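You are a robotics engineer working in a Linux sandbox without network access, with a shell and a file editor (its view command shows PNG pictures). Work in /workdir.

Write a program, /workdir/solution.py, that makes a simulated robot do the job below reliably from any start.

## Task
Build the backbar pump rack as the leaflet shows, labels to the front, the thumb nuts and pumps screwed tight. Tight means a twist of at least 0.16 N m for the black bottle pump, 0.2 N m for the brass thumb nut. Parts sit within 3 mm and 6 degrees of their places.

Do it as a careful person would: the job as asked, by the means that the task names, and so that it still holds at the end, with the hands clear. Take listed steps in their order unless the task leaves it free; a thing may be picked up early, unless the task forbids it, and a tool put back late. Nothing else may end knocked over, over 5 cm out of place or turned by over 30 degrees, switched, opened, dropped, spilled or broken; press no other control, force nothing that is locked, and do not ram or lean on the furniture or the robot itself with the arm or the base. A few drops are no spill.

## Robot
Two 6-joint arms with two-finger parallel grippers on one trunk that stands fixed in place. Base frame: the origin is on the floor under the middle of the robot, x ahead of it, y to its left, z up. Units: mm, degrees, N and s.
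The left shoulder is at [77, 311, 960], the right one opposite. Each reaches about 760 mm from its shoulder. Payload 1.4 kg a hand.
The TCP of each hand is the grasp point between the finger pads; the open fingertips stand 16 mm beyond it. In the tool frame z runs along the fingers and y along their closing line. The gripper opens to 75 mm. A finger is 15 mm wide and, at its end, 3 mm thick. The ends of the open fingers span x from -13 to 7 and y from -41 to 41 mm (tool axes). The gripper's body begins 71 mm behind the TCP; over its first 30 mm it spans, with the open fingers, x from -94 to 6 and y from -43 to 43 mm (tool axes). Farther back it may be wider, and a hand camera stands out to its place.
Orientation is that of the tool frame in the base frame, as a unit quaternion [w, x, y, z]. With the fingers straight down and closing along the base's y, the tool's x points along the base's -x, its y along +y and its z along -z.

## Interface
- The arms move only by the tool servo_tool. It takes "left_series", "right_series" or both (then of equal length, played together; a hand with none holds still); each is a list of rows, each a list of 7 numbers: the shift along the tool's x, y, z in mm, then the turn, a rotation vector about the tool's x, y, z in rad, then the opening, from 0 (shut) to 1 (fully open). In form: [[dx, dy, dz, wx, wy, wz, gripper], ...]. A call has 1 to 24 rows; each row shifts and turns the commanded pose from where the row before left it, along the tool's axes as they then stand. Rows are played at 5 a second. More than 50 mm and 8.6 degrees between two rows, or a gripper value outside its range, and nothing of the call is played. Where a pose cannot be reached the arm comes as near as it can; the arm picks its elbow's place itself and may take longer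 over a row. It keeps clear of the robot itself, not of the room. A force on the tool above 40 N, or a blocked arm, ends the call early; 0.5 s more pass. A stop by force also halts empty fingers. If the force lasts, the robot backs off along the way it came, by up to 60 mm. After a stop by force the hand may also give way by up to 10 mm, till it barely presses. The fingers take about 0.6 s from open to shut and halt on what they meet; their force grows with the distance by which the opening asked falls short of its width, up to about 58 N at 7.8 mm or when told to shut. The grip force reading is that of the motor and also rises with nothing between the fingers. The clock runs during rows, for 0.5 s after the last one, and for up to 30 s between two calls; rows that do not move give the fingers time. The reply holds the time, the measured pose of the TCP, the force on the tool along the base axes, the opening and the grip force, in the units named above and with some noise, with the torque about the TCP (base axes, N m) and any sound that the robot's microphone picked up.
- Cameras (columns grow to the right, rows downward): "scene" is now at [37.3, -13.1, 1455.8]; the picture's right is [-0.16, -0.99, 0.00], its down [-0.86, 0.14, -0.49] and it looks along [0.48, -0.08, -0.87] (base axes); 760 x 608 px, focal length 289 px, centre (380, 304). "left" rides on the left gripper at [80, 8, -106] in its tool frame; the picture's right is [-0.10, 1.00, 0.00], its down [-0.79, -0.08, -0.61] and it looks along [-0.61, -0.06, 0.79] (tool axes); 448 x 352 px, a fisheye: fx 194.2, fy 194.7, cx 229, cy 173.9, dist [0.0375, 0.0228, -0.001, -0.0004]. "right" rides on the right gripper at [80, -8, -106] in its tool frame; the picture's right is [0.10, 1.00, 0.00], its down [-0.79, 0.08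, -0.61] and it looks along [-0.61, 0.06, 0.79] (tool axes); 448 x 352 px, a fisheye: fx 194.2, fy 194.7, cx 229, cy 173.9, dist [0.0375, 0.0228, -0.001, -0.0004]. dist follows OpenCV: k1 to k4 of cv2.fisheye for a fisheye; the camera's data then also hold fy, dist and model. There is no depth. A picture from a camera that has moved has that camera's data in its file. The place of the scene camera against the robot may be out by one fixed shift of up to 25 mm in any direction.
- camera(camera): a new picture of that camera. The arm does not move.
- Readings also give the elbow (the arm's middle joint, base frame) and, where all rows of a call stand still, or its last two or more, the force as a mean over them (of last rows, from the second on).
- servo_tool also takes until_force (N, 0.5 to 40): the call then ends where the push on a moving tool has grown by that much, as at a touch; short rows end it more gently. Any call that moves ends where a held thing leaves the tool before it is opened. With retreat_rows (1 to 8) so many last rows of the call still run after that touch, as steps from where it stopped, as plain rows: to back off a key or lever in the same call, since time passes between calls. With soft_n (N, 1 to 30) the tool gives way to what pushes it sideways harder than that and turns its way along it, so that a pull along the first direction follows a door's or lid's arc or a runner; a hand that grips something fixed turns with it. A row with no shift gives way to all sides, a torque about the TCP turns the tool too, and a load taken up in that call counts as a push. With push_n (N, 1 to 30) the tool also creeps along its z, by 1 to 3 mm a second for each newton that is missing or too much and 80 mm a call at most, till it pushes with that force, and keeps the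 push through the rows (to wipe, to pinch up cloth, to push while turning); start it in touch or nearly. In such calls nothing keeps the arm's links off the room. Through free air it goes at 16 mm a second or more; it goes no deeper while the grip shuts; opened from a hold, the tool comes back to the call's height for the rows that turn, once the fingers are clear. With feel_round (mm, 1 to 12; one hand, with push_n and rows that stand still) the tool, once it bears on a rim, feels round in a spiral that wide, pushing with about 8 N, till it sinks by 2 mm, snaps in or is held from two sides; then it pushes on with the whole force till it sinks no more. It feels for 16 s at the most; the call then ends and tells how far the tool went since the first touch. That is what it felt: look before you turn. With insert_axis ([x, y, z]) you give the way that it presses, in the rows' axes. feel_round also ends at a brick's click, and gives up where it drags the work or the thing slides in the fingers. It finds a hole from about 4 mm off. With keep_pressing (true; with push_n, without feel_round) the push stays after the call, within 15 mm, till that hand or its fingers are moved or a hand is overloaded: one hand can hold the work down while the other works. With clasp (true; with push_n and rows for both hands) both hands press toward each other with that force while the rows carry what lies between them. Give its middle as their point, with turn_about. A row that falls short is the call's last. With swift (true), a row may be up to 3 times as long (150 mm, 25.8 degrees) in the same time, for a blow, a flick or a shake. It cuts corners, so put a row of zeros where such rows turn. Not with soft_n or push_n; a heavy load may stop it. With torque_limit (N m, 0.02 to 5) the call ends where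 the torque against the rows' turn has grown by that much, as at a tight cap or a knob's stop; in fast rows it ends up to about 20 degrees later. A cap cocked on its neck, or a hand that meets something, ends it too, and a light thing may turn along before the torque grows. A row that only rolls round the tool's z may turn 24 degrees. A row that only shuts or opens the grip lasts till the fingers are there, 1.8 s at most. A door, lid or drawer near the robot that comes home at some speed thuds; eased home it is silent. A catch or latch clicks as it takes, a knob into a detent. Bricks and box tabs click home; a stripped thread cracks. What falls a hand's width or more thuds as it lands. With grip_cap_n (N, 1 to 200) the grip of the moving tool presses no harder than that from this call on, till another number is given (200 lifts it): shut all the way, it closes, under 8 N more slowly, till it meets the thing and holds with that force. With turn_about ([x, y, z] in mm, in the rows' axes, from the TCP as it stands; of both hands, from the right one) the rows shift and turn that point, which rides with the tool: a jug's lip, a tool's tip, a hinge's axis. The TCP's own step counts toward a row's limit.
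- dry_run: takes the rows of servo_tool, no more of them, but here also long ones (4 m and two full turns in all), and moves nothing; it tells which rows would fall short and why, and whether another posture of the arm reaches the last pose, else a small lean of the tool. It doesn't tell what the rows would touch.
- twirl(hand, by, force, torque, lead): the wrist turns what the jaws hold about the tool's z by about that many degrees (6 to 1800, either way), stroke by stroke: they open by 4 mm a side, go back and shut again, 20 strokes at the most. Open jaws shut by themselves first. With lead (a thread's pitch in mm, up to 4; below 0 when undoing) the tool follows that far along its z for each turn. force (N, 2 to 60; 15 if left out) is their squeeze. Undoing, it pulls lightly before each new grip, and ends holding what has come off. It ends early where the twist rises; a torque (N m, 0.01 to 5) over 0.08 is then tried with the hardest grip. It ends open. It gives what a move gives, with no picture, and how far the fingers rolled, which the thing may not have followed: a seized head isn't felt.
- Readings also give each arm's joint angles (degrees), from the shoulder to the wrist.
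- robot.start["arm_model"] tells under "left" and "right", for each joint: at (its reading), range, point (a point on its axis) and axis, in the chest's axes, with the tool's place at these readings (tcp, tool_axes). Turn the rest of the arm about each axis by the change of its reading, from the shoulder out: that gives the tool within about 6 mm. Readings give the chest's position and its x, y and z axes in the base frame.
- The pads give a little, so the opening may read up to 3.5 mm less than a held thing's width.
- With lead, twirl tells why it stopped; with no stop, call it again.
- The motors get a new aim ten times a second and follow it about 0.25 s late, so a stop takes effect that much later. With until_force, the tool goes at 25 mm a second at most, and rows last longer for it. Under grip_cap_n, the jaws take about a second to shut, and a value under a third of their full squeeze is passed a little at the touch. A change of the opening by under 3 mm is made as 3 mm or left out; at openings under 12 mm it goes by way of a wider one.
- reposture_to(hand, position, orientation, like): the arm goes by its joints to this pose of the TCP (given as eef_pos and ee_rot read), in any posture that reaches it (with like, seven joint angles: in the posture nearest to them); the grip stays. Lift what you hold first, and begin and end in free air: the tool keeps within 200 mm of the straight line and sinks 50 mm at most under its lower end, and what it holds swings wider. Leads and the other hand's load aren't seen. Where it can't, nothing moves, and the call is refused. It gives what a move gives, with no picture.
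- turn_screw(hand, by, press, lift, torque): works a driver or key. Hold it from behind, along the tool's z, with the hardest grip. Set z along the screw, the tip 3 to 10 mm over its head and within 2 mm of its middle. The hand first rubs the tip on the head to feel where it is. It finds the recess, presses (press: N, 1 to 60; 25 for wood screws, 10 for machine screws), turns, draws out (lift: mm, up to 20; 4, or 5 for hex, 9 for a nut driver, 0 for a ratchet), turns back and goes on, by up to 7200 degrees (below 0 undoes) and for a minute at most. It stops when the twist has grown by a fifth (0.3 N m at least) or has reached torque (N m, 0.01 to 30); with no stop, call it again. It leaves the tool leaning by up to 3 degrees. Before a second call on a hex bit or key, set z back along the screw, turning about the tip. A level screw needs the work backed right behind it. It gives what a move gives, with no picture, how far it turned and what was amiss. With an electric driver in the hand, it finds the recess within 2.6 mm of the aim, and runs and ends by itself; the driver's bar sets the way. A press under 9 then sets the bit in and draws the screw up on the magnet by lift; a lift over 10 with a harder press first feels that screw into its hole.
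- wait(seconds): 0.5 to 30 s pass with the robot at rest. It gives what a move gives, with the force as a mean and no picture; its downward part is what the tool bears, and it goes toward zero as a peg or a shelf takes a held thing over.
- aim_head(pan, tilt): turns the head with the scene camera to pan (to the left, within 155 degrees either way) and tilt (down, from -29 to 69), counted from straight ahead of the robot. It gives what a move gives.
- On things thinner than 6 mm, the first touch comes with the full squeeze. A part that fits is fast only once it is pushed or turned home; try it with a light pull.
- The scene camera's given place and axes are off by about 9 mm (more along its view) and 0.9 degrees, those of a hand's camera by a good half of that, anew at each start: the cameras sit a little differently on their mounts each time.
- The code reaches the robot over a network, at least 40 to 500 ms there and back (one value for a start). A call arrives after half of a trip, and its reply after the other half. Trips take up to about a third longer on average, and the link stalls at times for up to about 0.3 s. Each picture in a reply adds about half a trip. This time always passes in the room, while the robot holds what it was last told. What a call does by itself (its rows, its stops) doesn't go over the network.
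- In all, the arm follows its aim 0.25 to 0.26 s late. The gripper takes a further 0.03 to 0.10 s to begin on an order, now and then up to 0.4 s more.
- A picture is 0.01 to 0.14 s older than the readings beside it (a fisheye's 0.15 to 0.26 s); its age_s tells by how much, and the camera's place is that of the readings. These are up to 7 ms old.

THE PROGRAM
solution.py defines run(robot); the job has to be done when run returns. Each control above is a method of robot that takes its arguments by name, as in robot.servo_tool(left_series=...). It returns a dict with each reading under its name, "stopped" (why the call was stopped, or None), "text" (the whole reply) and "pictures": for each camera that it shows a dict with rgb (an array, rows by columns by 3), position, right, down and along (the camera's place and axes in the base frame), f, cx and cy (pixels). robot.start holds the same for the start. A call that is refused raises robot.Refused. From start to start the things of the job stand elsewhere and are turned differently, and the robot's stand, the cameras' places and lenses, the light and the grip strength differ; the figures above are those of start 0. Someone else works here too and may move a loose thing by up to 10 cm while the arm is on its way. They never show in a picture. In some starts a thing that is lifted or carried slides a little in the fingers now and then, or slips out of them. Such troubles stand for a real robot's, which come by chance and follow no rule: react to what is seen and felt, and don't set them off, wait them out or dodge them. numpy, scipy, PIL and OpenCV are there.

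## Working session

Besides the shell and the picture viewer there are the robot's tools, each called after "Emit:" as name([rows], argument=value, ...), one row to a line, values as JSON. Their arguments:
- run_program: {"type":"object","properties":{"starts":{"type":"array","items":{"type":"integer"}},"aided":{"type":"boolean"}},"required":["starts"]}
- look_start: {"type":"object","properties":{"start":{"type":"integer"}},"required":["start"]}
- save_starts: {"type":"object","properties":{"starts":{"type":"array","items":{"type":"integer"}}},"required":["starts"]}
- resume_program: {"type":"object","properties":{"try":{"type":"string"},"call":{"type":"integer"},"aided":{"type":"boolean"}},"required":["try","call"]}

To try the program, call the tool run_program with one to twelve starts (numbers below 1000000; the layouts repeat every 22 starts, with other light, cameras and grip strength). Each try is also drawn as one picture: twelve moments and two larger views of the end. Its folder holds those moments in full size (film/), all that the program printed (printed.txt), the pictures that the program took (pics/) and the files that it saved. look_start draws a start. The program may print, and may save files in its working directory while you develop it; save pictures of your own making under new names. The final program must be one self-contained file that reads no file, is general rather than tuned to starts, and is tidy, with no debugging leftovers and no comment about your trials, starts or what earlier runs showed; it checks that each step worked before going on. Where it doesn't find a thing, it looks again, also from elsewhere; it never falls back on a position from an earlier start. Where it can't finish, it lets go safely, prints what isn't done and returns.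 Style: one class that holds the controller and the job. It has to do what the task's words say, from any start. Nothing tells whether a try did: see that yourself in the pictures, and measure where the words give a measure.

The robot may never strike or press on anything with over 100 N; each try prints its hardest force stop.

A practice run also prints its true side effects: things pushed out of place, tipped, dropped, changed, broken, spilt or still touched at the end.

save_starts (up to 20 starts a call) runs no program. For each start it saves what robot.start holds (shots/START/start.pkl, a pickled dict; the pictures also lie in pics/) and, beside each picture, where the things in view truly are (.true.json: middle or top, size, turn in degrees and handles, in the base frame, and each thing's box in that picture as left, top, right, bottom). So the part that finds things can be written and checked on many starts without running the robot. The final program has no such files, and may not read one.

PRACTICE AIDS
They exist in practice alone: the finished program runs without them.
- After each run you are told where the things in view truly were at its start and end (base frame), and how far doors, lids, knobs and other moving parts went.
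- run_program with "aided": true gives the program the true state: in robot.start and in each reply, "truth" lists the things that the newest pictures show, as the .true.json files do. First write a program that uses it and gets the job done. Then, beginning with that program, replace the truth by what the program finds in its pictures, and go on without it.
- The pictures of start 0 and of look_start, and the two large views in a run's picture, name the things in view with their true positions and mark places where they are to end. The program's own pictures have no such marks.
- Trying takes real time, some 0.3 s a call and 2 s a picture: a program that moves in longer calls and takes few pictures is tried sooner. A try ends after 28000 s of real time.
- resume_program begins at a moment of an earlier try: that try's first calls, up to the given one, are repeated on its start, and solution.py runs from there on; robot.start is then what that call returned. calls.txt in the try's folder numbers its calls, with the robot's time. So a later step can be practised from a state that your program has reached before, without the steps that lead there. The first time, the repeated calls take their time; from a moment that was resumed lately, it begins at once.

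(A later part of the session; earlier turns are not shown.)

```bash
cd /workdir && cat src/40_fitting.py src/45_grips.py
```

```text
# ------------------------------------------------------------------ fitting shapes to pictures

BLOOM = 0.58  # pixels by which a bright face eats into a black one


def ramp(value, start, end):
    return np.clip((value - start) / (end - start), 0, 1)


def likeness(rgb, colour):
    """How well pixels go with a colour, from 0 to 1."""
    red, green, blue = np.moveaxis(np.log(rgb.astype(np.float32) + 6), -1, 0)
    warm, cool = red - green, blue - green
    if colour == "purple":
        return ramp(cool, -0.05, 0.25) * ramp(warm, 0.08, 0.22)
    if colour == "green":
        return ramp(warm, 0.0, -0.25) * ramp(cool, -0.1, -0.25)
    if colour == "orange":
        return ramp(warm - cool, 0.72, 1.0) * ramp(warm, 0.27, 0.35)
    if colour == "tan":
        return ramp(warm - cool, 0.4, 0.68)
    if colour == "brass":
        return np.maximum(ramp(cool + 1.5 * warm, -0.1, -0.3) * ramp(warm, -0.15, -0.05), 0.5 * ramp(green, 5.4, 5.5))
    if colour == "wood":
        return ramp(warm - cool, 0.25, 0.45)
    grey = ramp(np.hypot(warm, cool), 0.3, 0.17)
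    if colour == "black":
        return ramp(green, 4.9, 4.4) * np.maximum(grey, ramp(green, 4.1, 3.6))
    return grey * (ramp(green, 4.3, 4.9) if colour == "white" else ramp(green, 3.7, 4.2))


def hidden(points, eye, planes, own=False):
    """Whether solids lie between points and the eye; own solids don't hide what lies in them."""
    if not len(planes) or not len(points):
        return np.zeros(len(points), bool)
    flat = planes.reshape(-1, 4).astype(np.float32)
    outside = points.astype(np.float32) @ flat[:, :3].T - flat[:, 3]
    rate = unit(eye - points).astype(np.float32) @ flat[:, :3].T
    meet = (-outside / np.where(np.abs(rate) < 1e-6, 1e-6, rate)).reshape(len(points), *planes.shape[:2])
    entering = (rate <= -1e-6).reshape(meet.shape)
    enter, leave = np.where(entering, meet, -1e6).max(2), np.where(entering, 1e6, meet).min(2)
    distance = np.linalg.norm(eye - points, axis=1, keepdims=True)
    return np.any((enter < leave) & ((enter if own else leave) > 0.8) & (enter < distance) & (leave < distance), 1)


def contour(part, view, blockers):
    """The part's edges that the view should show: points, pixels, outward pixel normals, pixels per mm."""
    samples, eye = part.shape.samples, view.pose[:3, 3]
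    direction, face, other = (samples[:, i:i + 3] @ part.pose[:3, :3].T for i in (3, 6, 9))
    axis, radius = apply(part.pose, samples[:, :3]), samples[:, 12]
    out = unit(np.cross(direction, eye - axis))
    out *= np.where(np.sum(out * (face * (radius[:, None] >= 0) + other), 1, keepdims=True) < 0, -1, 1)
    facing = [np.sum(f * unit(eye - axis - radius[:, None] * f), 1) for f in (face, other)]
    shows = np.select([radius > 0, radius < 0], [facing[0] * facing[1] <= 0, facing[0] > 0.25], np.maximum(*facing) > 0.05)
    slope = np.clip(radius / np.linalg.norm(np.cross(direction, eye - axis), axis=1), 0, 0.9)[:, None]
    toward = unit(eye - axis - direction * np.sum(direction * (eye - axis), 1, keepdims=True))
    points = axis + radius[:, None] * (out * np.sqrt(1 - slope ** 2) + toward * slope)
    pixels = view.project(points)
    index = np.flatnonzero(shows & view.inside(pixels))
    index = index[~hidden(points[index], eye, part.planes(-0.3), own=True)]
    others = [b.planes(-0.3) for b in blockers if b is not part] + [view.blind]
    index = index[~hidden(points[index], eye, np.concatenate(others))]
    points, pixels = points[index], pixels[index]
    motion = np.stack([view.project(points + 0.05 * e) - pixels for e in np.eye(3)], -1) / 0.05
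    along = np.einsum("nij,nj->ni", motion, direction[index])
    normal = unit(along[:, ::-1] * [1, -1])
    gain = np.einsum("ni,nij->nj", normal, motion)
    sign = np.where(np.sum(gain * out[index], 1, keepdims=True) < 0, -1, 1)
    return index, points, pixels, normal * sign, gain * sign


def edge_strength(view, pixels, normal, reach, colour):
    """How much of an edge there is at half-pixel steps across each sample."""
    steps = np.arange(-2 * reach - 4, 2 * reach + 5)[None, :, None] / 2
    across = (pixels[:, None] + steps * normal[:, None]).astype(np.float32)
    along = (normal[:, None, ::-1] * [1, -1]).astype(np.float32)
    rgb = view.rgb.astype(np.float32)
    profile = sum(cv2.remap(rgb, across + k * along, None, cv2.INTER_CUBIC, borderMode=cv2.BORDER_REPLICATE)
                  for k in (-1.1, 0, 1.1)).clip(0) / 3
    slope = 2 * np.sqrt(np.mean(ndimage.gaussian_filter1d(profile, 1.1, axis=1, order=1) ** 2, 2))[:, 4:-4]
    peak = np.ones(slope.shape, bool)
    peak[:, [0, -1]] = False
    peak[:, 1:-1] = (slope[:, 1:-1] >= slope[:, :-2]) & (slope[:, 1:-1] > slope[:, 2:])
    before, after = np.roll(slope, 1, 1), np.roll(slope, -1, 1)
    place = steps[:, 4:-4, 0] + 0.25 * (before - after) / np.minimum(before + after - 2 * slope, -1e-6)
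    light = profile.mean(2) + 1
    place += BLOOM * (light[:, 7:-1] - light[:, 1:-7]) / (light[:, 7:-1] + light[:, 1:-7])
    gate = likeness(profile, "tan" if colour == "orange" else colour) if colour else np.ones(light.shape)
    gate = (0.15 + 0.85 * np.maximum(gate[:, 1:-7], gate[:, 2:-6])) * view.inside(across[:, 4:-4])
    return np.where(peak, place, 0), peak * gate * slope ** 2 / (slope ** 2 + 7 ** 2) * (slope > 2.5)


def fit(loose, parts, views, blockers=(), rounds=3):
    """Moves what is loose till the parts' edges lie on those in the views.

    loose lists groups as (parts or views, the frame they move in, spread of that twist).
    Gives for each part the share and the number of its samples that were found, and the twists' doubt.
    """
    spread = np.concatenate([group[2] for group in loose]) + 1e-4
    state, random = np.zeros(len(spread)), np.random.default_rng(0)
    for stage in range(rounds):
        sights = [(part, view, *contour(part, view, list(parts) + list(blockers))) for part in parts for view in views]
        sights = [s for s in sights if len(s[2])]
        if not sights:
            return np.zeros(len(parts)), np.zeros(len(parts)), spread
        slope = np.concatenate([np.hstack([
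            (any(part is m for m in members) - any(view is m for m in members))
            * np.c_[gain @ frame[:3, :3], np.radians(np.cross(points - frame[:3, 3], gain)) @ frame[:3, :3]]
            for members, frame, _ in loose]) for part, view, _, points, _, _, gain in sights])
        width = np.percentile(np.linalg.norm(slope * spread, axis=1), 80) if stage == 0 else 0
        reach = int(np.clip(2.5 * width + 3, 3 if stage > 1 else 5, 40))
        place, strength = map(np.concatenate, zip(*[
            edge_strength(view, pixels, normal, reach, part.shape.colour) for part, view, _, _, pixels, normal, _ in sights]))
        step = search(slope, strength, spread, width, random) if width > 0.8 else np.zeros(len(spread))
        for blur in (1.2, 1.0, 0.8, 0.6, 0.5, 0.5):
            miss = place - (slope @ step)[:, None]
            belief = strength * np.exp(-0.5 * (miss / blur) ** 2)
            best = belief.argmax(1)[:, None]
            weight, miss = (np.take_along_axis(a, best, 1)[:, 0] for a in (belief, miss))
            normal = slope.T @ (weight[:, None] * slope) + np.diag(spread ** -2)
            step += np.linalg.solve(normal, slope.T @ (weight * miss) - (state + step) / spread ** 2)
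        state += step
        for (members, frame, _), twist in zip(loose, step.reshape(-1, 6)):
            for member in members:
                member.pose = frame @ from_twist(twist) @ inverse(frame) @ member.pose
    owner = np.concatenate([np.full(len(s[2]), [p is s[0] for p in parts].index(True)) for s in sights])
    found = np.bincount(owner, (strength * (np.abs(place - (slope @ step)[:, None]) < 0.9)).max(1), len(parts))
    return found / np.maximum(np.bincount(owner, minlength=len(parts)), 1), found, np.sqrt(np.diag(np.linalg.inv(normal)))


def search(slope, strength, spread, width, random):
    """The step that puts most samples on edges, by drawing ever closer round the best so far."""
    rows = random.permutation(len(slope))[:400]
    slope, strength, middle = slope[rows], strength[rows], strength.shape[1] // 2
    steps, scale = random.normal(size=(1500, len(spread))) * spread, 1.0
    while True:
        blur = max(0.7, 0.3 * width * scale)
        table = strength.copy()
        for k in range(1, int(5 * blur)):
            near = strength[:, k:], strength[:, :-k]
            for into, source in zip((table[:, :-k], table[:, k:]), near):
                np.maximum(into, source * np.exp(-0.125 * (k / blur) ** 2), out=into)
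        table[:, [0, -1]] = table.mean(1, keepdims=True)
        column = np.clip(np.rint(2 * steps @ slope.T).astype(int) + middle, 0, 2 * middle)
        score = table[np.arange(len(rows)), column].sum(1) - np.sum((steps / spread) ** 2, 1) * len(rows) / 400
        best = steps[np.argsort(-score)[:25]]
        if width * scale < 0.5:
            return best[0]
        scale *= 0.55
        steps = np.r_[best, np.repeat(best, 24, 0) + random.normal(size=(600, len(spread))) * spread * scale * 0.5]


def grid(*axes):
    return np.array(list(itertools.product(*map(np.atleast_1d, axes))), float)


@functools.cache
def template(shape):
    """Points within a shape, and points in a band round it, by which to know it from above."""
    if shape is SHAPES["rack"]:
        along, across = np.linspace(-128, 128, 14), np.linspace(-68, 68, 7)
        return grid(across, along, 8), np.r_[grid(across, (-146, 146), 8), grid((-88, 110), along, 8)]
    if shape is SHAPES["leaflet"]:
        tip, heights = turn(1, LEAFLET_LEAN), (30, 90, 150, 280)
        return (apply(tip, grid(0, np.linspace(-198, 198, 9), heights)),
                apply(tip, np.r_[grid(0, (-224, 224), heights), grid(0, np.linspace(-198, 198, 6), 325)]))
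    random = np.random.default_rng(0)
    bounds = shape.bounds[shape.bounds[:, 1, 2] > 1]
    low, high = bounds[:, 0].min(0), bounds[:, 1].max(0)
    flat = high[2] < 30
    points = random.uniform(low - [10, 10, 0], high + [10, 10, 0], (6000, 3))
    points[:, 2] = min(high[2], 12) - 1 if flat else np.clip(np.round(points[:, 2] / 15) * 15, 15, high[2] - 4)
    outside = (points @ shape.solids[..., :3].transpose(0, 2, 1) - shape.solids[:, None, :, 3]).max(2).min(0)
    within = np.all((points[:, :2] > low[:2]) & (points[:, :2] < high[:2]), 1)
    return points[within if flat else outside < 0][:80], points[~within & (outside > 3)][:80]


def guesses(views, shape, height, known, middle, reach, yaws, count=4, cell=4):
    """The likeliest upright poses of a shape at a height, by its colour in what the known parts leave of the views."""
    inner, outer = (points + height * Z for points in template(shape))
    margin = int(np.linalg.norm(np.r_[inner, outer][:, :2], axis=1).max() / cell) + 2
    size = (2 * np.asarray(reach) / cell).astype(int) + 1
    xs, ys = (middle[i] - reach[i] + cell * np.arange(-margin, size[i] + margin) for i in (0, 1))
    masks = [(likeness(view.rgb, shape.colour), view.open_sight(known)) for view in views]

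    @functools.cache
    def level(z):
        cells = np.stack(np.broadcast_arrays(xs[:, None], ys, z), -1).astype(np.float32)
        total, weights = 0.01, 0.1
        for view, (like, clear) in zip(views, masks):
            pixels = view.project(cells).astype(np.float32)
            weight = cv2.remap(clear, pixels, None, cv2.INTER_NEAREST) * 1e5 / np.sum((cells - view.pose[:3, 3]) ** 2, -1)
            total, weights = total + weight * cv2.remap(like, pixels, None, cv2.INTER_LINEAR), weights + weight
        return (total / weights).astype(np.float32)

    def mean_at(points):
        cells = np.rint(points[:, :2] / cell).astype(int) + margin
        return sum(level(round(z))[i:i + size[0], j:j + size[1]] for (i, j), z in zip(cells, points[:, 2])) / len(points)

    score = np.array([mean_at(apply(turn(2, yaw), inner)) - mean_at(apply(turn(2, yaw), outer)) for yaw in yaws])
    found, apart = [], int(24 / cell)
    for _ in range(count):
        k, i, j = np.unravel_index(score.argmax(), score.shape)
        found.append((score[k, i, j], flat_pose(xs[i + margin], ys[j + margin], height, yaws[k])))
        score[:, max(i - apart, 0):i + apart + 1, max(j - apart, 0):j + apart + 1] = -1
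    return found


# ------------------------------------------------------------------ how parts are handled

PAD = np.array([0, 0, 8.0])  # the middle of the fingers' pads; a tilted finger ends about 10 lower
TILTS, ROUND = np.arange(15, 86, 5.0), np.arange(-180, 180, 7.5)


# A point of a part for the middle of the pads, the azimuths of the tool, the part's width there, how much
# wider the fingers open, a penalty, and by how much the whole hand leans about the part's y.
Hold = collections.namedtuple("Hold", "point azimuths width play penalty lean", defaults=(0, 0))


class Handling:
    """The grips for a kind of part, and the heights by which it is taken and put.

    lift takes the part clear of where it lies, depth is the way from the mouth of its place to its seat, and
    slack its room in that mouth. over is the height of what else it passes above the mouth, tail how far it
    reaches below its origin, fall how far above its seat it may be let go, and aside how far it has to be
    drawn back for the camera to see past it. short is by how much it is aimed short of its place, and
    slide how far it may slide in the fingers. A part with a thread has a torque, a pitch and so many turns.
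    """

    def __init__(self, holds, lift, depth, slack, force, tilt=42, past=0.0, stands=True, over=0.0, tail=0.0,
                 fall=4.0, aside=0.0, short=0.4, slide=7.0, torque=None, pitch=None, turns=0):
        self.lift, self.depth, self.slack, self.force, self.stands = lift, depth, slack, force, stands
        self.over, self.tail, self.fall, self.aside, self.short, self.slide = over, tail, fall, aside, short, slide
        self.torque, self.pitch, self.turns = torque, pitch, turns
        rows = np.array([(*hold.point, azimuth, angle, *hold[2:]) for hold in holds for azimuth in hold.azimuths for angle in TILTS])
        x, y, z, azimuths, tilts, self.widths, plays, penalties, leans = rows.T
        self.grips = shift(x, y, z) @ turn(1, leans) @ turn(2, azimuths) @ shift(past) @ pointing(0, tilts) @ shift(*-PAD)
        self.openings, self.penalties = self.widths + plays, penalties + ((tilts - tilt) / 17) ** 2


ALONG = (-90, 90)
HANDLING = {
    "bottle": Handling([Hold((0, 0, 112), ROUND, 23, 22), Hold((0, 0, 112), ROUND, 23, 9, 6)],
                       30, BLOCK_TOP - BASE_TOP, 1.5, 45, past=4, fall=8),
    "keeper": Handling([Hold((0, y, 7.2 - abs(lean) / 7), ALONG, 40, 12, abs(y) / 25 + abs(lean) / 10, lean)
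                        for y in (-108, -36, 0, 36, 108) for lean in (-15, -8, 0, 8, 15)],
                       25, STUD_TOP - POST_TOP, 1.1, 50, tilt=35, stands=False,
                       over=BASE_TOP + NECK_TOP - STUD_TOP, fall=7, aside=65),
    "nut": Handling([Hold((0, 0, 12.5), ROUND, 25.5, 16)], 25, STUD_TOP - POST_TOP - PLATE, 1.0, 50,
                    short=1.1, slide=3.5, torque=0.32, pitch=1, turns=6.3),
    "pump": Handling([Hold((0, 0, 13.2), ROUND, 32, 16)], TUBE + 12, NECK_TOP - COLLAR_SEAT, 1.2, 45,
                     stands=False, tail=TUBE, short=0.7, torque=0.27, pitch=3, turns=3),
    "pan": Handling([Hold((0, side * 98.5, 14.7), (0, 180), 2.5, 9, 3) for side in (-1, 1)]
                    + [Hold((side * 23.2, y, 14.7), ALONG, 2.5, 9, abs(y) / 40) for side in (-1, 1) for y in (-60, -30, 0, 30, 60)]
                    + [Hold((0, y, 14.7), ALONG, 49, 9, abs(y) / 40 - 2) for y in (-70, -40, 0, 40, 70)], 25, 9, 1.7, 40),
    "grate": Handling([Hold((0, 0, 22.5), ROUND, 12.4, 16)], 25, 13.6, 1.7, 40),
    "tag": Handling([Hold((0, 0, 27), (0,), 50, 12), Hold((0, 0, 27), ALONG, 5, 12, 5)], 25, RAIL_TOP - BASE_TOP, 0.8, 25, stands=False),
}


def kind_of(name):
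    return next(kind for kind in HANDLING if kind in name)


FIRST_TWIST = 45.0  # by which a thread is started
STEP = 7.5  # between the grips round a part
JITTER = (0.25, 0.25, 0.25, 0.05, 0.05, 0.05)  # how far one picture's camera may be from where it is reckoned
PLAY = (0.3, 0.3, 0.1, 0.05, 0.05, 0.15)  # how far a part may have shifted in the rack since the last picture
Plan = collections.namedtuple("Plan", "name hand grip width opening goal worth")


def copy_of(part):
    return Part(part.name, part.shape, part.pose)


def landing_spots(how):
    """Where to try a part, ahead of and beside the middle of its place, the likeliest first.

    The camera judges distance worst, and a part that is pressed on a rim slides ahead by itself.
    """
    spots = grid(1.3 * np.arange(-3, 4), 1.0 * np.arange(-2, 3)) * max(how.slack, 1)
    spots = spots[np.argsort(np.linalg.norm(spots / [1.7, 1], axis=1) + 0.01 * spots[:, 0])]
    return np.r_[spots[:1], spots[:5], spots[:19]] - [how.short, 0]


def nozzle_zone(tool):
    """The angles from straight ahead between which a pump's nozzle is in the way of a closing finger."""
    return 1.37 * (180 - lean_of(tool)) - 14, 150


def first_grip(tools, pump):
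    """The first of some tool poses, but for the last, at which the fingers close clear of a pump's nozzle."""
    ahead, (low, high) = (inverse(pump) @ tools[:-1])[:, :3, 2], nozzle_zone(tools[0])
    angle = np.abs(np.degrees(np.arctan2(ahead[:, 1], -ahead[:, 0])))
    return np.minimum(angle - low, high - angle).clip(0).argmin()


def assembly_steps():
    """For each step of the leaflet: the like parts that will do, the part that takes one, and its seats on that."""
    either_way, any_way = turn(2, np.array([0, 180])), turn(2, np.arange(0, 360, 30))
    row = list(zip(COLOURS, (PITCH, 0, -PITCH)))
    rolled = np.concatenate([shift(POCKET_X, 0, POST_TOP + roll / 4) @ turn(1, -roll) @ either_way for roll in (0, 6)])
    return [*(([f"{colour} bottle"], "rack", shift(POCKET_X, y, BASE_TOP) @ either_way) for colour, y in row),
            (["keeper"], "rack", rolled),
            *((["nut 1", "nut 2"], "rack", shift(POCKET_X, y, POST_TOP + PLATE) @ any_way) for y in (POST_Y, -POST_Y)),
            *((["pump 1", "pump 2", "pump 3"], f"{COLOURS[i]} bottle", shift(z=COLLAR_SEAT)[None]) for i in (2, 1, 0)),
            (["pan"], "rack", shift(PAN_X, 0, BASE_TOP) @ either_way),
            (["grate"], "pan", shift(z=2) @ either_way),
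            *(([f"{colour} tag"], "rack", shift(SLOT_X, y, BASE_TOP)[None]) for colour, y in row)]
```

```bash
cd /workdir && cat src/50_control.py
```

```text
# ------------------------------------------------------------------ the robot

TABLE_HEIGHT = 740.0
PARKED = np.array([-60.0, 0, 88, 80, 90, 0])
STANDOFF = 45.0
# Where each hand takes its first pictures: bearing from the rack's, distance, height, azimuth, tilt, roll.
TOUR = ((45, 250, 270, -15, 5, 0), (38, 370, 270, -50, 35, 20), (28, 460, 280, -50, 50, -15),
        (12, 445, 300, 10, 55, 25), (5, 340, 270, 35, 20, -20), (-14, 330, 260, 35, 10, 25),
        (-7, 490, 270, 55, 45, 0), (6, 510, 250, 0, 35, -25), (20, 330, 330, -20, 40, 0))


class Trouble(Exception):
    """A step that did not work; it may be tried again."""


class Stopped(Trouble):
    """A move that the robot has ended early."""


class Friction:
    """Learns by how much an arm's joints trail their commands, and which way each last moved."""

    def __init__(self):
        self.edges, self.heading = FRICTION.copy(), np.zeros(6)

    def lead(self, side):
        """The command's lead for joints on the verge of going back (side -1) or forth (1), or in between."""
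        return self.edges[0] + (side + 1) / 2 * (self.edges[1] - self.edges[0])

    def side(self, trailing):
        return np.clip(2 * (trailing - self.edges[0]) / np.maximum(self.edges[1] - self.edges[0], 0.2) - 1, -1, 1)

    def learn(self, trailing, moving):
        miss = np.clip(trailing - self.lead(self.heading), -0.6, 0.6) * moving
        self.edges = np.clip(self.edges + miss * (0.2 + np.outer([-0.1, 0.1], self.heading)), FRICTION - 0.6, FRICTION + 0.6)


class RackBuilder:
    """Poses are in the rack's frame, with z = 0 on the table, once the survey has found the rack."""

    def __init__(self, robot):
        self.robot, self.reply = robot, robot.start
        self.aim = {hand: self.read_pose(hand) for hand in SIDE}
        self.opening = dict.fromkeys(SIDE, OPEN)
        self.base = {hand: shift(z=-TABLE_HEIGHT) for hand in SIDE}
        self.zeros = {hand: np.zeros(6) for hand in SIDE}
        self.mount = {hand: inverse(self.aim[hand]) @ View(robot.start["pictures"][hand]).pose for hand in SIDE}
        self.friction = {hand: Friction() for hand in SIDE}
        self.parts, self.held, self.built = {}, dict.fromkeys(SIDE), ["rack"]
        self.tried, self.vacated, self.lost = [], [], set()

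    # -------------------------------------------------------------- where the hands are

    def read_pose(self, hand):
        pose = shift(*self.reply[f"{hand}_eef_pos"])
        pose[:3, :3] = Rotation.from_quat(self.reply[f"{hand}_ee_rot"], scalar_first=True).as_matrix()
        return pose

    def gap(self, hand):
        return self.reply[f"{hand}_opening"]

    def read_joints(self, hand):
        """The joint angles that agree best with the readings of both the joints and the pose."""
        joints, read = np.delete(self.reply[f"{hand}_joint angles"], 2), self.read_pose(hand)
        pose = forward(hand, joints)
        slope, miss = jacobian(hand, joints, pose[:3, 3]), np.r_[read[:3, 3] - pose[:3, 3], to_twist(read @ inverse(pose))[3:]]
        return joints + np.linalg.solve(slope.T @ slope + np.eye(6), slope.T @ miss)

    def trailing(self, hand):
        return solve_arm(hand, self.aim[hand])[0] - self.read_joints(hand)

    def link_angles(self, hand):
        """Joint readings with bending and backlash added, but without the errors of the joints' zeros."""
        joints = self.read_joints(hand)
        return joints + sag(hand, joints) - BACKLASH * self.friction[hand].heading

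    def joints(self, hand):
        return self.link_angles(hand) + self.zeros[hand]

    def tool(self, hand, joints=None):
        return self.base[hand] @ forward(hand, self.joints(hand) if joints is None else joints)

    def reach(self, hand, poses):
        """Joint angles for poses of the tool, and how much the arm has to spare there."""
        joints, spare = solve_arm(hand, inverse(self.base[hand]) @ poses)
        read = joints - self.zeros[hand]
        return joints, np.minimum(spare, 2 * np.minimum(read - JOINT_MIN, JOINT_MAX - read).min(-1))

    def look(self, hand):
        view = View(self.robot.camera(camera=hand)["pictures"][hand], hand)
        view.joints, view.opening, view.mount = self.link_angles(hand), self.gap(hand), self.mount[hand]
        view.pose = self.tool(hand) @ view.mount
        return view

    # -------------------------------------------------------------- moving

    def play(self, hand, aims, openings=None, **options):
        """Sends commanded poses, one a row, with the opening in mm for each; tells whether all were within reach."""
        openings = np.broadcast_to(self.opening[hand] if openings is None else openings, len(aims))
        rows, stretch, reached = [], 3 if options.get("swift") else 1, True
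        for aim, opening in zip(aims, openings):
            for pose in between(self.aim[hand], aim, 48 * stretch, 8.3 * stretch):
                twist = to_twist(inverse(self.aim[hand]) @ pose)
                twist *= np.abs(twist * [1, 1, 1, 10, 10, 10]).max() > 0.08  # only a row of zeros waits for the fingers
                step, spin = twist[:3].round(1), np.radians(twist[3:]).round(4)  # as fine as the robot takes them
                rows.append([*step.tolist(), *spin.tolist(), float(np.clip(opening / OPEN, 0, 1))])
                self.aim[hand] = self.aim[hand] @ from_twist(np.r_[step, np.degrees(spin)])
        for i in range(0, len(rows), 24):
            try:
                self.reply = self.robot.servo_tool(**{f"{hand}_series": rows[i:i + 24]}, **options)
            except self.robot.Refused as refusal:
                self.resync(hand)
                raise Trouble(f"a move of the {hand} arm was refused: {refusal}") from None
            self.opening[hand] = OPEN * rows[i:i + 24][-1][6]
            reached &= "out of reach" not in self.reply["text"]
            if self.reply["stopped"]:
                reason = self.reply["stopped"]
                self.resync(hand)
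                raise Stopped(f"the {hand} arm {reason}")
        if not reached:
            self.resync(hand)
        return reached

    def drive(self, hand, path, free=True, **options):
        """Takes the joints along a path of true angles, each led by its friction; free says that nothing is touched.

        A joint that is to stand still gets a command in the middle of its friction, which holds it best.
        """
        friction, read = self.friction[hand], self.read_joints(hand)
        steps = np.diff(np.r_[[self.joints(hand)], path], axis=0)
        side = friction.side(self.trailing(hand)) * steps.any(0)
        heading, run, commands = friction.heading, np.zeros(6), []
        for joints, step in zip(path, steps):
            side, heading = (np.clip(state + step / 0.12, -1, 1) for state in (side, heading))
            run = np.clip(run + step / 0.3, -1, 1)
            commands.append(joints - self.zeros[hand] - sag(hand, joints) + BACKLASH * heading + friction.lead(side))
        free &= self.play(hand, forward(hand, np.clip(commands, JOINT_MIN - 1, JOINT_MAX + 1)), **options)
        for _ in range(3):
            if free and np.abs(self.trailing(hand)).max() > 2:  # the arm may still be on its way
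                self.play(hand, [self.aim[hand]] * 2)
        moving = (np.abs(run) > 0.9) & (run * side > 0.8)
        friction.heading = np.where(moving, np.sign(run), np.clip(friction.heading + (self.read_joints(hand) - read) / BACKLASH, -1, 1))
        self.note_drive(hand, path, run, side, free)
        if free and np.abs(self.trailing(hand)).max() > 3.5:
            lag = to_twist(inverse(self.read_pose(hand)) @ self.aim[hand])
            self.resync(hand)
            if np.linalg.norm(lag[:3]) > 14 or np.linalg.norm(lag[3:]) > 3.5:
                raise Trouble(f"something holds the {hand} arm up")
        elif free and np.abs(self.trailing(hand)).max() < 2:
            friction.learn(self.trailing(hand), moving)

    def note_drive(self, *a):
        pass

    def follow(self, hand, poses, **options):
        joints, spare = self.reach(hand, np.asarray(poses))
        if spare.min() < -5:
            raise Trouble(f"the {hand} arm can't reach that far")
        self.drive(hand, joints, **options)

    def resync(self, hand):
        """Makes the arm's command known again."""
        for joints in (self.read_joints(hand) + self.friction[hand].lead(0), self.read_joints(hand)):
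            pose = self.aim[hand] = forward(hand, np.clip(joints, JOINT_MIN, JOINT_MAX))
            quaternion = Rotation.from_matrix(pose[:3, :3]).as_quat(scalar_first=True)
            with contextlib.suppress(self.robot.Refused):
                self.reply = self.robot.reposture_to(hand=hand, position=pose[:3, 3].tolist(), orientation=quaternion.tolist())
                return

    def glide(self, hand, goal, step=12, **options):
        self.follow(hand, between(self.tool(hand), goal, step, 6), **options)

    def swing(self, hand, joints):
        """Goes by the joints, through air that is known to be free."""
        start = self.joints(hand)
        count = int(np.abs(joints - start).max() / 4.5) + 2
        self.drive(hand, np.linspace(start, joints, count)[1:])

    def slopes(self, hand, spot):
        """The shift of a spot (tool frame) and the turn of the tool, per degree of each joint."""
        joints = self.joints(hand)
        return np.kron(np.eye(2), self.base[hand][:3, :3]) @ jacobian(hand, joints, apply(forward(hand, joints), spot))

    def nudge(self, hand, steps):
        """Moves single joints by small steps, each with a run-up from above or from the side that it last came from."""
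        way = np.where([1, 0, 0, 0, 1, 1] * (self.friction[hand].heading < 0), -1, 1)
        start = way * np.minimum(way * steps - RUN_UP, 0) * (steps != 0)
        self.drive(hand, self.joints(hand) + start + np.outer([0, 0, 0.4, 0.7, 0.88, 1], steps - start))

    def settle(self, hand, goal, spot, enough, hover=0.0, length=0.0):
        """Trims joints till a spot (tool frame) is where the goal pose has it; gives the miss that is left.

        With hover the spot stays that high, at the place from which a dip takes it there.
        length is that of a part whose ends have to be in place too.
        """
        weights = np.array([1, 1, 0.7, 0.12, 0.12, 0.08]) + np.radians(length) * np.array([0, 0, 0, 0.1, 0, 0.5])
        for trial in range(9):
            slope, tool = self.slopes(hand, spot), self.tool(hand)
            miss = np.r_[apply(goal, spot) - apply(tool, spot), to_twist(goal @ inverse(tool))[3:]]
            rise, height = slope[2], -miss[2]
            if hover:
                slope, miss = slope - np.outer(slope[:, 1], rise / rise[1]), miss + slope[:, 1] * height / rise[1]
            error = np.linalg.norm(weights * miss)
            steps = best_steps(weights[:, None] * slope, weights * miss) * (error > enough * (1 + trial / 8))
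            if hover and not -5.5 < height + rise @ steps - hover < 7:
                steps[1] = (hover - height - rise @ steps) / rise[1]
            self.say("  settle", trial, height, miss, steps)
            if trial == 8 or not steps.any():
                return error
            self.nudge(hand, steps)

    def dip(self, hand, spot, depth):
        """Lowers a spot (tool frame) by the shoulder joint alone, or lifts it."""
        shares = np.linspace(0, 1, int(max(depth / 2.5, -depth / 5)) + 2)[1:]
        step = np.eye(6)[1] * -depth / self.slopes(hand, spot)[2, 1]
        self.drive(hand, self.joints(hand) + np.outer(shares, step), free=depth < 0)

    def set_opening(self, hand, opening, **options):
        self.play(hand, [self.aim[hand]], opening, **options)

    # -------------------------------------------------------------- keeping clear

    def obstacles(self, hand, without=()):
        other = next(h for h in SIDE if h != hand)
        away = list(without) + [self.held[hand] and self.held[hand].name]
        return ([part for name, part in self.parts.items() if name not in away]
                + [Part("other hand", gripper_shape(round(self.gap(other)), 20), self.tool(other))])

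    def riding(self, hand, opening=None):
        """The gripper and what it holds, in the tool's frame."""
        opening = max(self.gap(hand), self.opening[hand]) if opening is None else opening
        return [Part("gripper", gripper_shape(round(opening), 4), np.eye(4))] + [p for p in [self.held[hand]] if p]

    def arm_gap(self, hand, joints, obstacles):
        """The gap between the obstacles and the forearm with the link that follows it."""
        elbow, knee, wrist = (apply(self.base[hand], frame[:3, 3]) for frame in links(hand, joints)[2:5])
        points = np.r_[np.linspace(elbow, knee, 6)[2:], np.linspace(knee, wrist, 3)[1:]]
        return depth_in(points, np.concatenate([p.planes() for p in obstacles])) - 42

    def detours(self, hand, pose):
        """Joint angles for the pose and for poses above it, drawn back toward the shoulder."""
        back = unit((apply(self.base[hand], shoulder(hand)) - pose[:3, 3]) * [1, 1, 0])
        found = [self.reach(hand, pose)[0]]
        for lift, pull in ((30, 0), (70, 0), (120, 0), (170, 0), (30, 50), (80, 60), (140, 60), (200, 70), (150, 140), (260, 150)):
            joints, spare = self.reach(hand, shift(*(lift * Z + pull * back)) @ pose @ turn(1, np.array([0, -8, -16])))
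            found += list(joints[spare > 3][:1])
        return found

    def travel(self, hand, goal):
        """Takes the hand to a pose by the shortest way found that keeps clear of everything."""
        moving, obstacles, start = self.riding(hand), self.obstacles(hand), self.tool(hand)
        ends = np.array([start, goal])
        room = clearance(moving, ends, obstacles)
        stops = self.detours(hand, start), self.detours(hand, goal)

        def length(a, b):
            return np.abs(b - a) @ [9, 8, 7, 3.5, 3, 2] / 1.8

        @functools.cache
        def leg(a, b):
            a, b = stops[a[0]][a[1]], stops[b[0]][b[1]]
            path = np.linspace(a, b, int(length(a, b) / 9) + 2)[1:]
            poses = self.tool(hand, path)
            apart = np.linalg.norm(poses[:, None, :3, 3] - ends[:, :3, 3], axis=2)
            gaps = clearance(moving, poses, obstacles)
            return path, gaps, np.min(gaps - np.minimum(18, np.min(room - 1.5 + 0.25 * apart, 1)))

        routes = sorted(itertools.product(range(len(stops[0])), range(len(stops[1]))), key=lambda r: sum(
            map(length, (stops[0][0], stops[0][r[0]], stops[1][r[1]]), (stops[0][r[0]], stops[1][r[1]], stops[1][0]))))
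        best, margin = None, -12
        for i, j in routes:
            legs = [((0, 0), (0, i)), ((1, j), (1, 0)), ((0, i), (1, j))]
            if all(leg(*pair)[2] > margin for pair in legs):
                best, margin = [leg(*legs[k]) for k in (0, 2, 1)], min(leg(*pair)[2] for pair in legs)
                if margin >= 0:
                    break
        if best is None or min(b[1].min() for b in best) < min(1, room.min() - 2):
            raise Trouble(f"no free way for the {hand} hand")
        path, gaps = (np.concatenate([b[k] for b in best]) for k in (0, 1))
        path, gaps = np.r_[[stops[0][0]], path], np.r_[room[0], gaps]
        strides = np.r_[0, np.maximum(length(path[:-1], path[1:]), 1e-3)]
        covered = np.cumsum(strides)
        speed = np.minimum(np.clip(1.6 * ndimage.minimum_filter1d(gaps, 3), 10, 40), 10 + np.minimum(covered, covered[-1] - covered))
        clock = np.cumsum(strides / speed)
        ticks = np.linspace(0, clock[-1], int(clock[-1]) + 2)[1:]
        self.drive(hand, np.transpose([np.interp(ticks, clock, column) for column in path.T]))

    def park(self, hand):
        self.travel(hand, self.tool(hand, PARKED))

    # -------------------------------------------------------------- calibration

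    def camera_pose(self, hand, link_angles, errors):
        seat = shift(*shoulder(hand)) @ from_twist(errors[12:]) @ shift(*-shoulder(hand))
        return self.base[hand] @ seat @ forward(hand, link_angles + errors[:6]) @ self.mount[hand] @ from_twist(errors[6:12])

    def find_mount(self, hand, views):
        """Seats the camera on its gripper by the outline of the fingers, which all views share."""
        steady = copy.copy(views[0])
        steady.rgb = np.percentile([view.rgb for view in views], 60, axis=0).astype(np.uint8)
        steady.pose, steady.mount = self.mount[hand], None
        fingers = Part("fingers", finger_outline(), np.eye(4))
        share = fit([([steady], shift(*steady.pose[:3, 3]), [5, 4, 5, 0.4, 0.4, 0.4])], [fingers], [steady])[0]
        if share[0] < 0.5:
            raise Trouble(f"the {hand} camera doesn't see its fingers")
        self.mount[hand] = steady.pose
        for view in views:
            view.pose, view.mount = self.tool(hand, view.joints) @ steady.pose, steady.pose

    def calibrate(self, views):
        """Finds the errors of the joints' zeros and of the seats from features that the pictures share."""
        features = [find_features(view, ndimage.binary_erosion(view.open_sight(), iterations=3)) for view in views]
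        matches = {(i, j): match_features(features[i][1], features[j][1])
                   for i, j in itertools.combinations(range(len(views)), 2)
                   if views[i].pose[:3, 2] @ views[j].pose[:3, 2] > 0.5}
        count, own = len(views), {"left": slice(0, 18), "right": slice(18, 36)}
        spread = np.r_[ERROR_SPREAD, ERROR_SPREAD, np.tile([0.3, 0.3, 0.3, 0.06, 0.06, 0.06], count)]
        state = np.zeros(len(spread))
        for tolerance in (0.12, 0.05, 0.015, 0.006):
            points, *sightings = landmarks(views, [f[0] for f in features], matches, tolerance)
            if len(points) < 100:
                raise Trouble("the hand cameras see too little to calibrate the arms")
            for _ in range(6):
                slope = np.c_[np.zeros((6 * count, 36)), np.eye(6 * count)]
                for i, view in enumerate(views):
                    first, *nudged = (self.camera_pose(view.hand, view.joints, state[own[view.hand]] + nudge)
                                      for nudge in np.r_[np.zeros((1, 18)), 0.01 * np.eye(18)])
                    slope[6 * i:6 * i + 6, own[view.hand]] = np.transpose([to_twist(inverse(first) @ p) for p in nudged]) / 0.01
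                normal, pull, follow, self.error = reduce_bundle(views, points, *sightings)
                step = np.linalg.solve(slope.T @ normal @ slope + np.diag(spread ** -2), slope.T @ pull - state / spread ** 2)
                state, points = state + step, follow(slope @ step)
                for view, twist in zip(views, state[36:].reshape(-1, 6)):
                    view.pose = self.camera_pose(view.hand, view.joints, state[own[view.hand]]) @ from_twist(twist)
        for hand in SIDE:
            errors = state[own[hand]]
            self.base[hand] = self.base[hand] @ shift(*shoulder(hand)) @ from_twist(errors[12:]) @ shift(*-shoulder(hand))
            self.zeros[hand], self.mount[hand] = errors[:6], self.mount[hand] @ from_twist(errors[6:12])
        self.state, self.points = state, len(points)

    def take_tour(self, hand, aside=0.0):
        """Pictures of the table from high above it, in many postures; aside turns the whole tour inward."""
        middle = apply(self.base[hand], shoulder(hand)) * [1, 1, 0]
        toward, side, views = np.degrees(np.arctan2(-middle[1], -middle[0])), SIDE[hand], []
        for bearing, distance, height, azimuth, tilt, roll in TOUR:
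            pose = shift(*middle) @ turn(2, toward + side * (bearing - aside)) @ shift(distance, 0, height)
            self.swing(hand, self.reach(hand, pose @ pointing(side * azimuth, tilt) @ turn(2, roll))[0])
            views.append(self.look(hand))
        self.swing(hand, PARKED)
        return views
```

```bash
cd /workdir && cat src/60_survey.py src/80_job.py
```

```text
    # -------------------------------------------------------------- finding things

    def reframe(self, pose, views):
        """Makes a pose the origin."""
        for hand in SIDE:
            self.base[hand] = inverse(pose) @ self.base[hand]
        for thing in list(views) + list(self.parts.values()):
            thing.pose = inverse(pose) @ thing.pose

    def others(self, *names):
        return [part for name, part in self.parts.items() if name not in names]

    def blockers(self, *names):
        """What may hide the named parts."""
        return self.others(*names) + [TABLE]

    def find(self, name, views, height=0.0, middle=(40, 0), reach=(280, 440), yaws=None, least=0.0):
        """Looks for a part that stands upright at a height, wherever no other part is."""
        shape, others = SHAPES[name.rstrip(" 123")], self.blockers(name)
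        length, width = np.ptp(shape.skin, axis=0)[[1, 0]]
        yaws = np.arange(0, 180, 4 if length > 100 else 15 if length > 1.5 * width else 22.5) if yaws is None else yaws
        known = [part for part in others if part.shape.colour]
        best, most = None, least
        for score, pose in guesses(views, shape, height, known, middle, reach, yaws):
            part = Part(name, shape, pose)
            (share,), (count,), _ = fit([([part], pose, [3, 3, 1, 0, 0, 2 + 400 / length])], [part], views, others)
            core = apply(part.pose, template(shape)[0])
            free = all(depth_in(core, other.planes()) > -1 for other in known)
            if free and score > 0.08 and share > 0.18 and score * share > most:
                best, most = part, score * share
        if best is None:
            raise Trouble(f"the {name} is not in sight")
        self.parts[name] = best
        self.say("found", name, most, to_twist(best.pose))
        best.pose = flat_pose(*best.pose[:3, 3], wrap(yaw_of(best.pose), 180))
        if "bottle" in name or "pump" in name:
            self.find_turn(best, views, np.arange(0, 180 if "bottle" in name else 360, 22.5))
        return best

    def find_turn(self, part, views, turns):
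        """Tries turns of a part about its axis, for its label or its nozzle, and keeps the best."""
        trials = [Part(part.name, part.shape, pose) for pose in part.pose @ turn(2, turns)]
        spread, others = [1, 1, 0.5, 0, 0, turns[1] / 3], self.blockers(part.name)
        fits = [fit([([trial], trial.pose, spread)], [trial], views, others, 2) for trial in trials]
        score = [count[0] * share[0] for share, count, _ in fits]
        part.pose = trials[np.argmax(score)].pose

    def scene_view(self):
        view = View(self.robot.camera(camera="scene")["pictures"]["scene"])
        view.pose = self.base["left"] @ view.pose
        return view

    def set_support(self, name, carried, views):
        """Puts the stand or the holder under the row of three that it carries."""
        row = np.array([self.parts[n].pose[:2, 3] for n in carried])
        along = np.linalg.svd(row - row.mean(0))[2][0]
        pose = flat_pose(*row.mean(0), 0, wrap(np.degrees(np.arctan2(along[1], along[0])) - 90 * (name == "holder"), 180))
        self.parts[name] = Part(name, SHAPES[name], pose)

    def survey(self):
        for hand in SIDE:
            self.swing(hand, PARKED)
            self.resync(hand)
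        scene = self.scene_view()
        score, pose = guesses([scene], SHAPES["rack"], 0, [], (500, 0), (300, 600), np.arange(-60, 61, 5), 1, 6)[0]
        self.reframe(pose, [])
        tours = {hand: self.take_tour(hand) for hand in SIDE}
        for hand in SIDE:
            self.find_mount(hand, tours[hand])
        views = tours["left"] + tours["right"]
        self.calibrate(views)
        for aside in (8, -8):
            with contextlib.suppress(Trouble):
                return self.find_all(views)
            views += [view for hand in SIDE for view in self.take_tour(hand, aside)]
        self.find_all(views)

    def find_all(self, views):
        rack = Part("rack", SHAPES["rack"], guesses(views, SHAPES["rack"], 0, [], (0, 0), (70, 70), np.arange(-12, 13, 2), 1)[0][1])
        for spread in ([5, 5, 7, 0.5, 0.7, 1.5], [1, 1, 1, 0.5, 0.5, 0.5]):
            share = fit([([rack], rack.pose, spread)], [rack], views)[0][0]
        self.say("rack", share)
        if share < 0.4:
            raise Trouble("the rack is not in sight")
        self.parts = {"rack": rack, "deck": Part("deck", SHAPES["deck"], self.base["right"])}
        self.reframe(rack.pose, views)
        self.find("leaflet", views, 0, (150, 0), (60, 120), np.arange(-12, 13, 3))
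        pumps, tags = [f"pump {n}" for n in (1, 2, 3)], [f"{colour} tag" for colour in COLOURS]
        for name in pumps:
            self.find(name, views, STAND_TOP, yaws=np.arange(0, 360, 45))
        self.set_support("stand", pumps, views)
        for colour in COLOURS:
            self.find(f"{colour} bottle", views, yaws=np.arange(0, 90, 22.5))
        keeper = self.find("keeper", views, REST_TOP)
        self.parts["rest"] = Part("rest", SHAPES["rest"], keeper.pose @ shift(z=-REST_TOP))
        for name in ("pan", "grate"):
            self.find(name, views)
        for name in tags:
            self.find(name, views, HOLDER_FLOOR)
        self.set_support("holder", tags, views)
        holder = self.parts["holder"]
        fit([([holder], holder.pose, [2, 2, 0.5, 0, 0, 1.5])], [holder], views, self.blockers("holder"))
        for name in tags:
            slot = np.round(apply(inverse(holder.pose), self.parts[name].pose[:3, 3])[1] / PITCH)
            self.parts[name].pose = holder.pose @ shift(0, slot * PITCH, HOLDER_FLOOR)
        for name in ("nut 1", "nut 2"):
            self.find(name, views, yaws=[0])
        for name, part in self.parts.items():
            if name not in ("rest", "rack", "deck", *tags):
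                fit([([part], part.pose, [1.5, 1.5, 1, 0, 0, 2])], [part], views, self.blockers(name))

    def say(self, *words):
        pass

    # -------------------------------------------------------------- the job

    def fetch(self, names, host, seats):
        """Picks one of some like parts up by a grip that suits a seat, if need be after standing it elsewhere first."""
        how, parts, goals = HANDLING[kind_of(names[0])], [self.parts[name] for name in names], self.parts[host].pose @ seats
        plan = self.plan(parts, goals, how)
        relay = how.stands and (plan is None or plan.worth < -3) and self.plan_relay(parts, goals, how, plan)
        if relay:
            first, spot = relay
            self.take(first)
            self.set_down(first.hand, spot)
            plan = self.plan([self.parts[first.name]], goals, how)
        if plan is None:
            raise Trouble(f"no grip takes the {names[0]} to its place")
        self.take(plan)
        self.held[plan.hand].host, self.held[plan.hand].seat = host, seats[plan.goal]
        return plan.hand

    def plan_relay(self, parts, goals, how, direct):
        """A plan that takes one of the parts to a free spot from which it gets to a goal more easily, and that spot."""
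        flat, best, top = copy.copy(how), None, direct.worth + 6 if direct else -np.inf
        flat.depth, flat.torque = 0, None
        spots = [self.parts["rack"].pose @ shift(PAN_X, y, BASE_TOP) for y in (-45, 0, 45)] + self.vacated
        for part, spot in itertools.product(parts, spots):
            poses = spot @ turn(2, np.arange(0, 360, 45))
            poses = poses[clearance([Part("load", part.shape, shift(z=6))], poses, self.others(part.name), floor=False) > 5]
            first = self.plan([part], poses, flat)
            second = first and self.plan([Part(part.name, part.shape, poses[first.goal])], goals, how)
            if second and second.worth + min(first.worth, 0) / 4 > top:
                best, top = (first, poses[first.goal]), second.worth + min(first.worth, 0) / 4
        return best

    def place(self, hand, seat):
        """Sets the held part in its place and lets go of it."""
        part = self.held[hand]
        self.put(hand)
        self.release(hand)
        part.seat, part.to_go = seat, 360 * part.how.turns - FIRST_TWIST
        self.built.append(part.name)
        self.vacated += [shift(*part.source[:2, 3])] * ("bottle" in part.name)
        self.withdraw(hand)
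        if not part.how.torque:
            part.pose = self.place_of(part)
            if not self.seated(part.name, [self.sight(hand, part.host)]):
                raise Trouble(f"the {part.name} doesn't sit in its place")

    def build(self, names, host, seats):
        """One step of the leaflet. After a trouble it goes on with a part that is still held well, or else looks the table over."""
        names, how = [name for name in names if name not in self.built], HANDLING[kind_of(names[0])]
        for attempt in range(8):
            try:
                hand = next((h for h in SIDE if attempt % 2 and self.holds(h) and self.held[h].seat is not None and not self.has_slid(h)), None)
                if hand:
                    self.lift_clear(hand)
                elif attempt:
                    self.recover([] if how.torque else names, attempt)
                if not any(name in self.built for name in names):
                    self.place(hand or self.fetch(names, host, seats), seats[0])
                if how.torque:
                    self.screw(self.built[-1])
                return
            except Trouble as trouble:
                self.say("TROUBLE", trouble)
                self.mark(f"trouble {len(self.built)} {attempt}")
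                last = trouble
        raise last

    def free_hand(self, hand):
        """Puts back what the hand still holds, and parks it."""
        held = self.held[hand]
        if self.holds(hand):
            self.lift_clear(hand)
            self.set_down(hand, held.source)
        elif np.abs(self.joints(hand) - PARKED).max() > 6:
            if held:
                held.pose, self.parts[held.name], self.held[hand] = held.source, held, None
                self.lost.add(held.name)
            if self.opening[hand] == 0:
                self.drive(hand, [self.joints(hand)] * 2, False, openings=[0, min(self.gap(hand) + 14, OPEN)])
            if clearance(self.riding(hand), [self.tool(hand)], self.obstacles(hand))[0] < 12:
                with contextlib.suppress(Trouble):
                    self.withdraw(hand)
        self.opening[hand] = self.gap(hand)
        self.park(hand)

    def find_again(self, names, views, heights):
        """Looks for a part round where it was; the other parts named have gone with it."""
        old, riders = self.parts[names[0]].pose, [self.parts.pop(name) for name in names[1:]]
        for height, reach in itertools.product(heights, (140, 260)):
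            with contextlib.suppress(Trouble):
                self.find(names[0], views, height, old[:2, 3], (reach, reach), least=0.06)
                self.lost.discard(names[0])
                break
        for rider in riders:
            rider.pose, self.parts[rider.name] = self.parts[names[0]].pose @ inverse(old) @ rider.pose, rider

    def recover(self, doubted, attempt):
        """Frees the hands and finds everything anew; doubted parts that were let go have to show in their places."""
        for hand in SIDE:
            self.free_hand(hand)
        views = [view for hand in SIDE for view in self.take_tour(hand, 8 * (attempt % 3 - 1))]
        if not self.match(self.built, views, (3, 3, 1, 0.1, 0.1, 1), (12, 12, 1, 0.1, 0.1, 5), least=0.45):
            self.find_again(self.built, views, [0])
        for name in doubted:
            if name in self.built and not self.seated(name, views):
                self.built.remove(name)
        for name in [n for n in self.parts if n not in self.built and any(kind in n for kind in HANDLING)]:
            if name in self.lost or not self.match([name], views, (2, 2, 1, 0.2, 0.2, 2)):
                self.find_again([name], views, [self.parts[name].pose[2, 3], 0])

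    def run(self):
        steps, trouble = assembly_steps(), None
        try:
            self.survey()
            while steps:
                self.build(*steps[0])
                del steps[0]
        except Trouble as error:
            trouble = error
        for hand, _ in itertools.product(SIDE if self.parts else (), range(2)):
            with contextlib.suppress(Trouble):
                self.free_hand(hand)
        if trouble:
            print(f"Stopped: {trouble}. Not done: {', '.join(names[0].rstrip(' 1') for names, _, _ in steps)}.")
        else:
            print("The rack is built.")


def run(robot):
    RackBuilder(robot).run()
```

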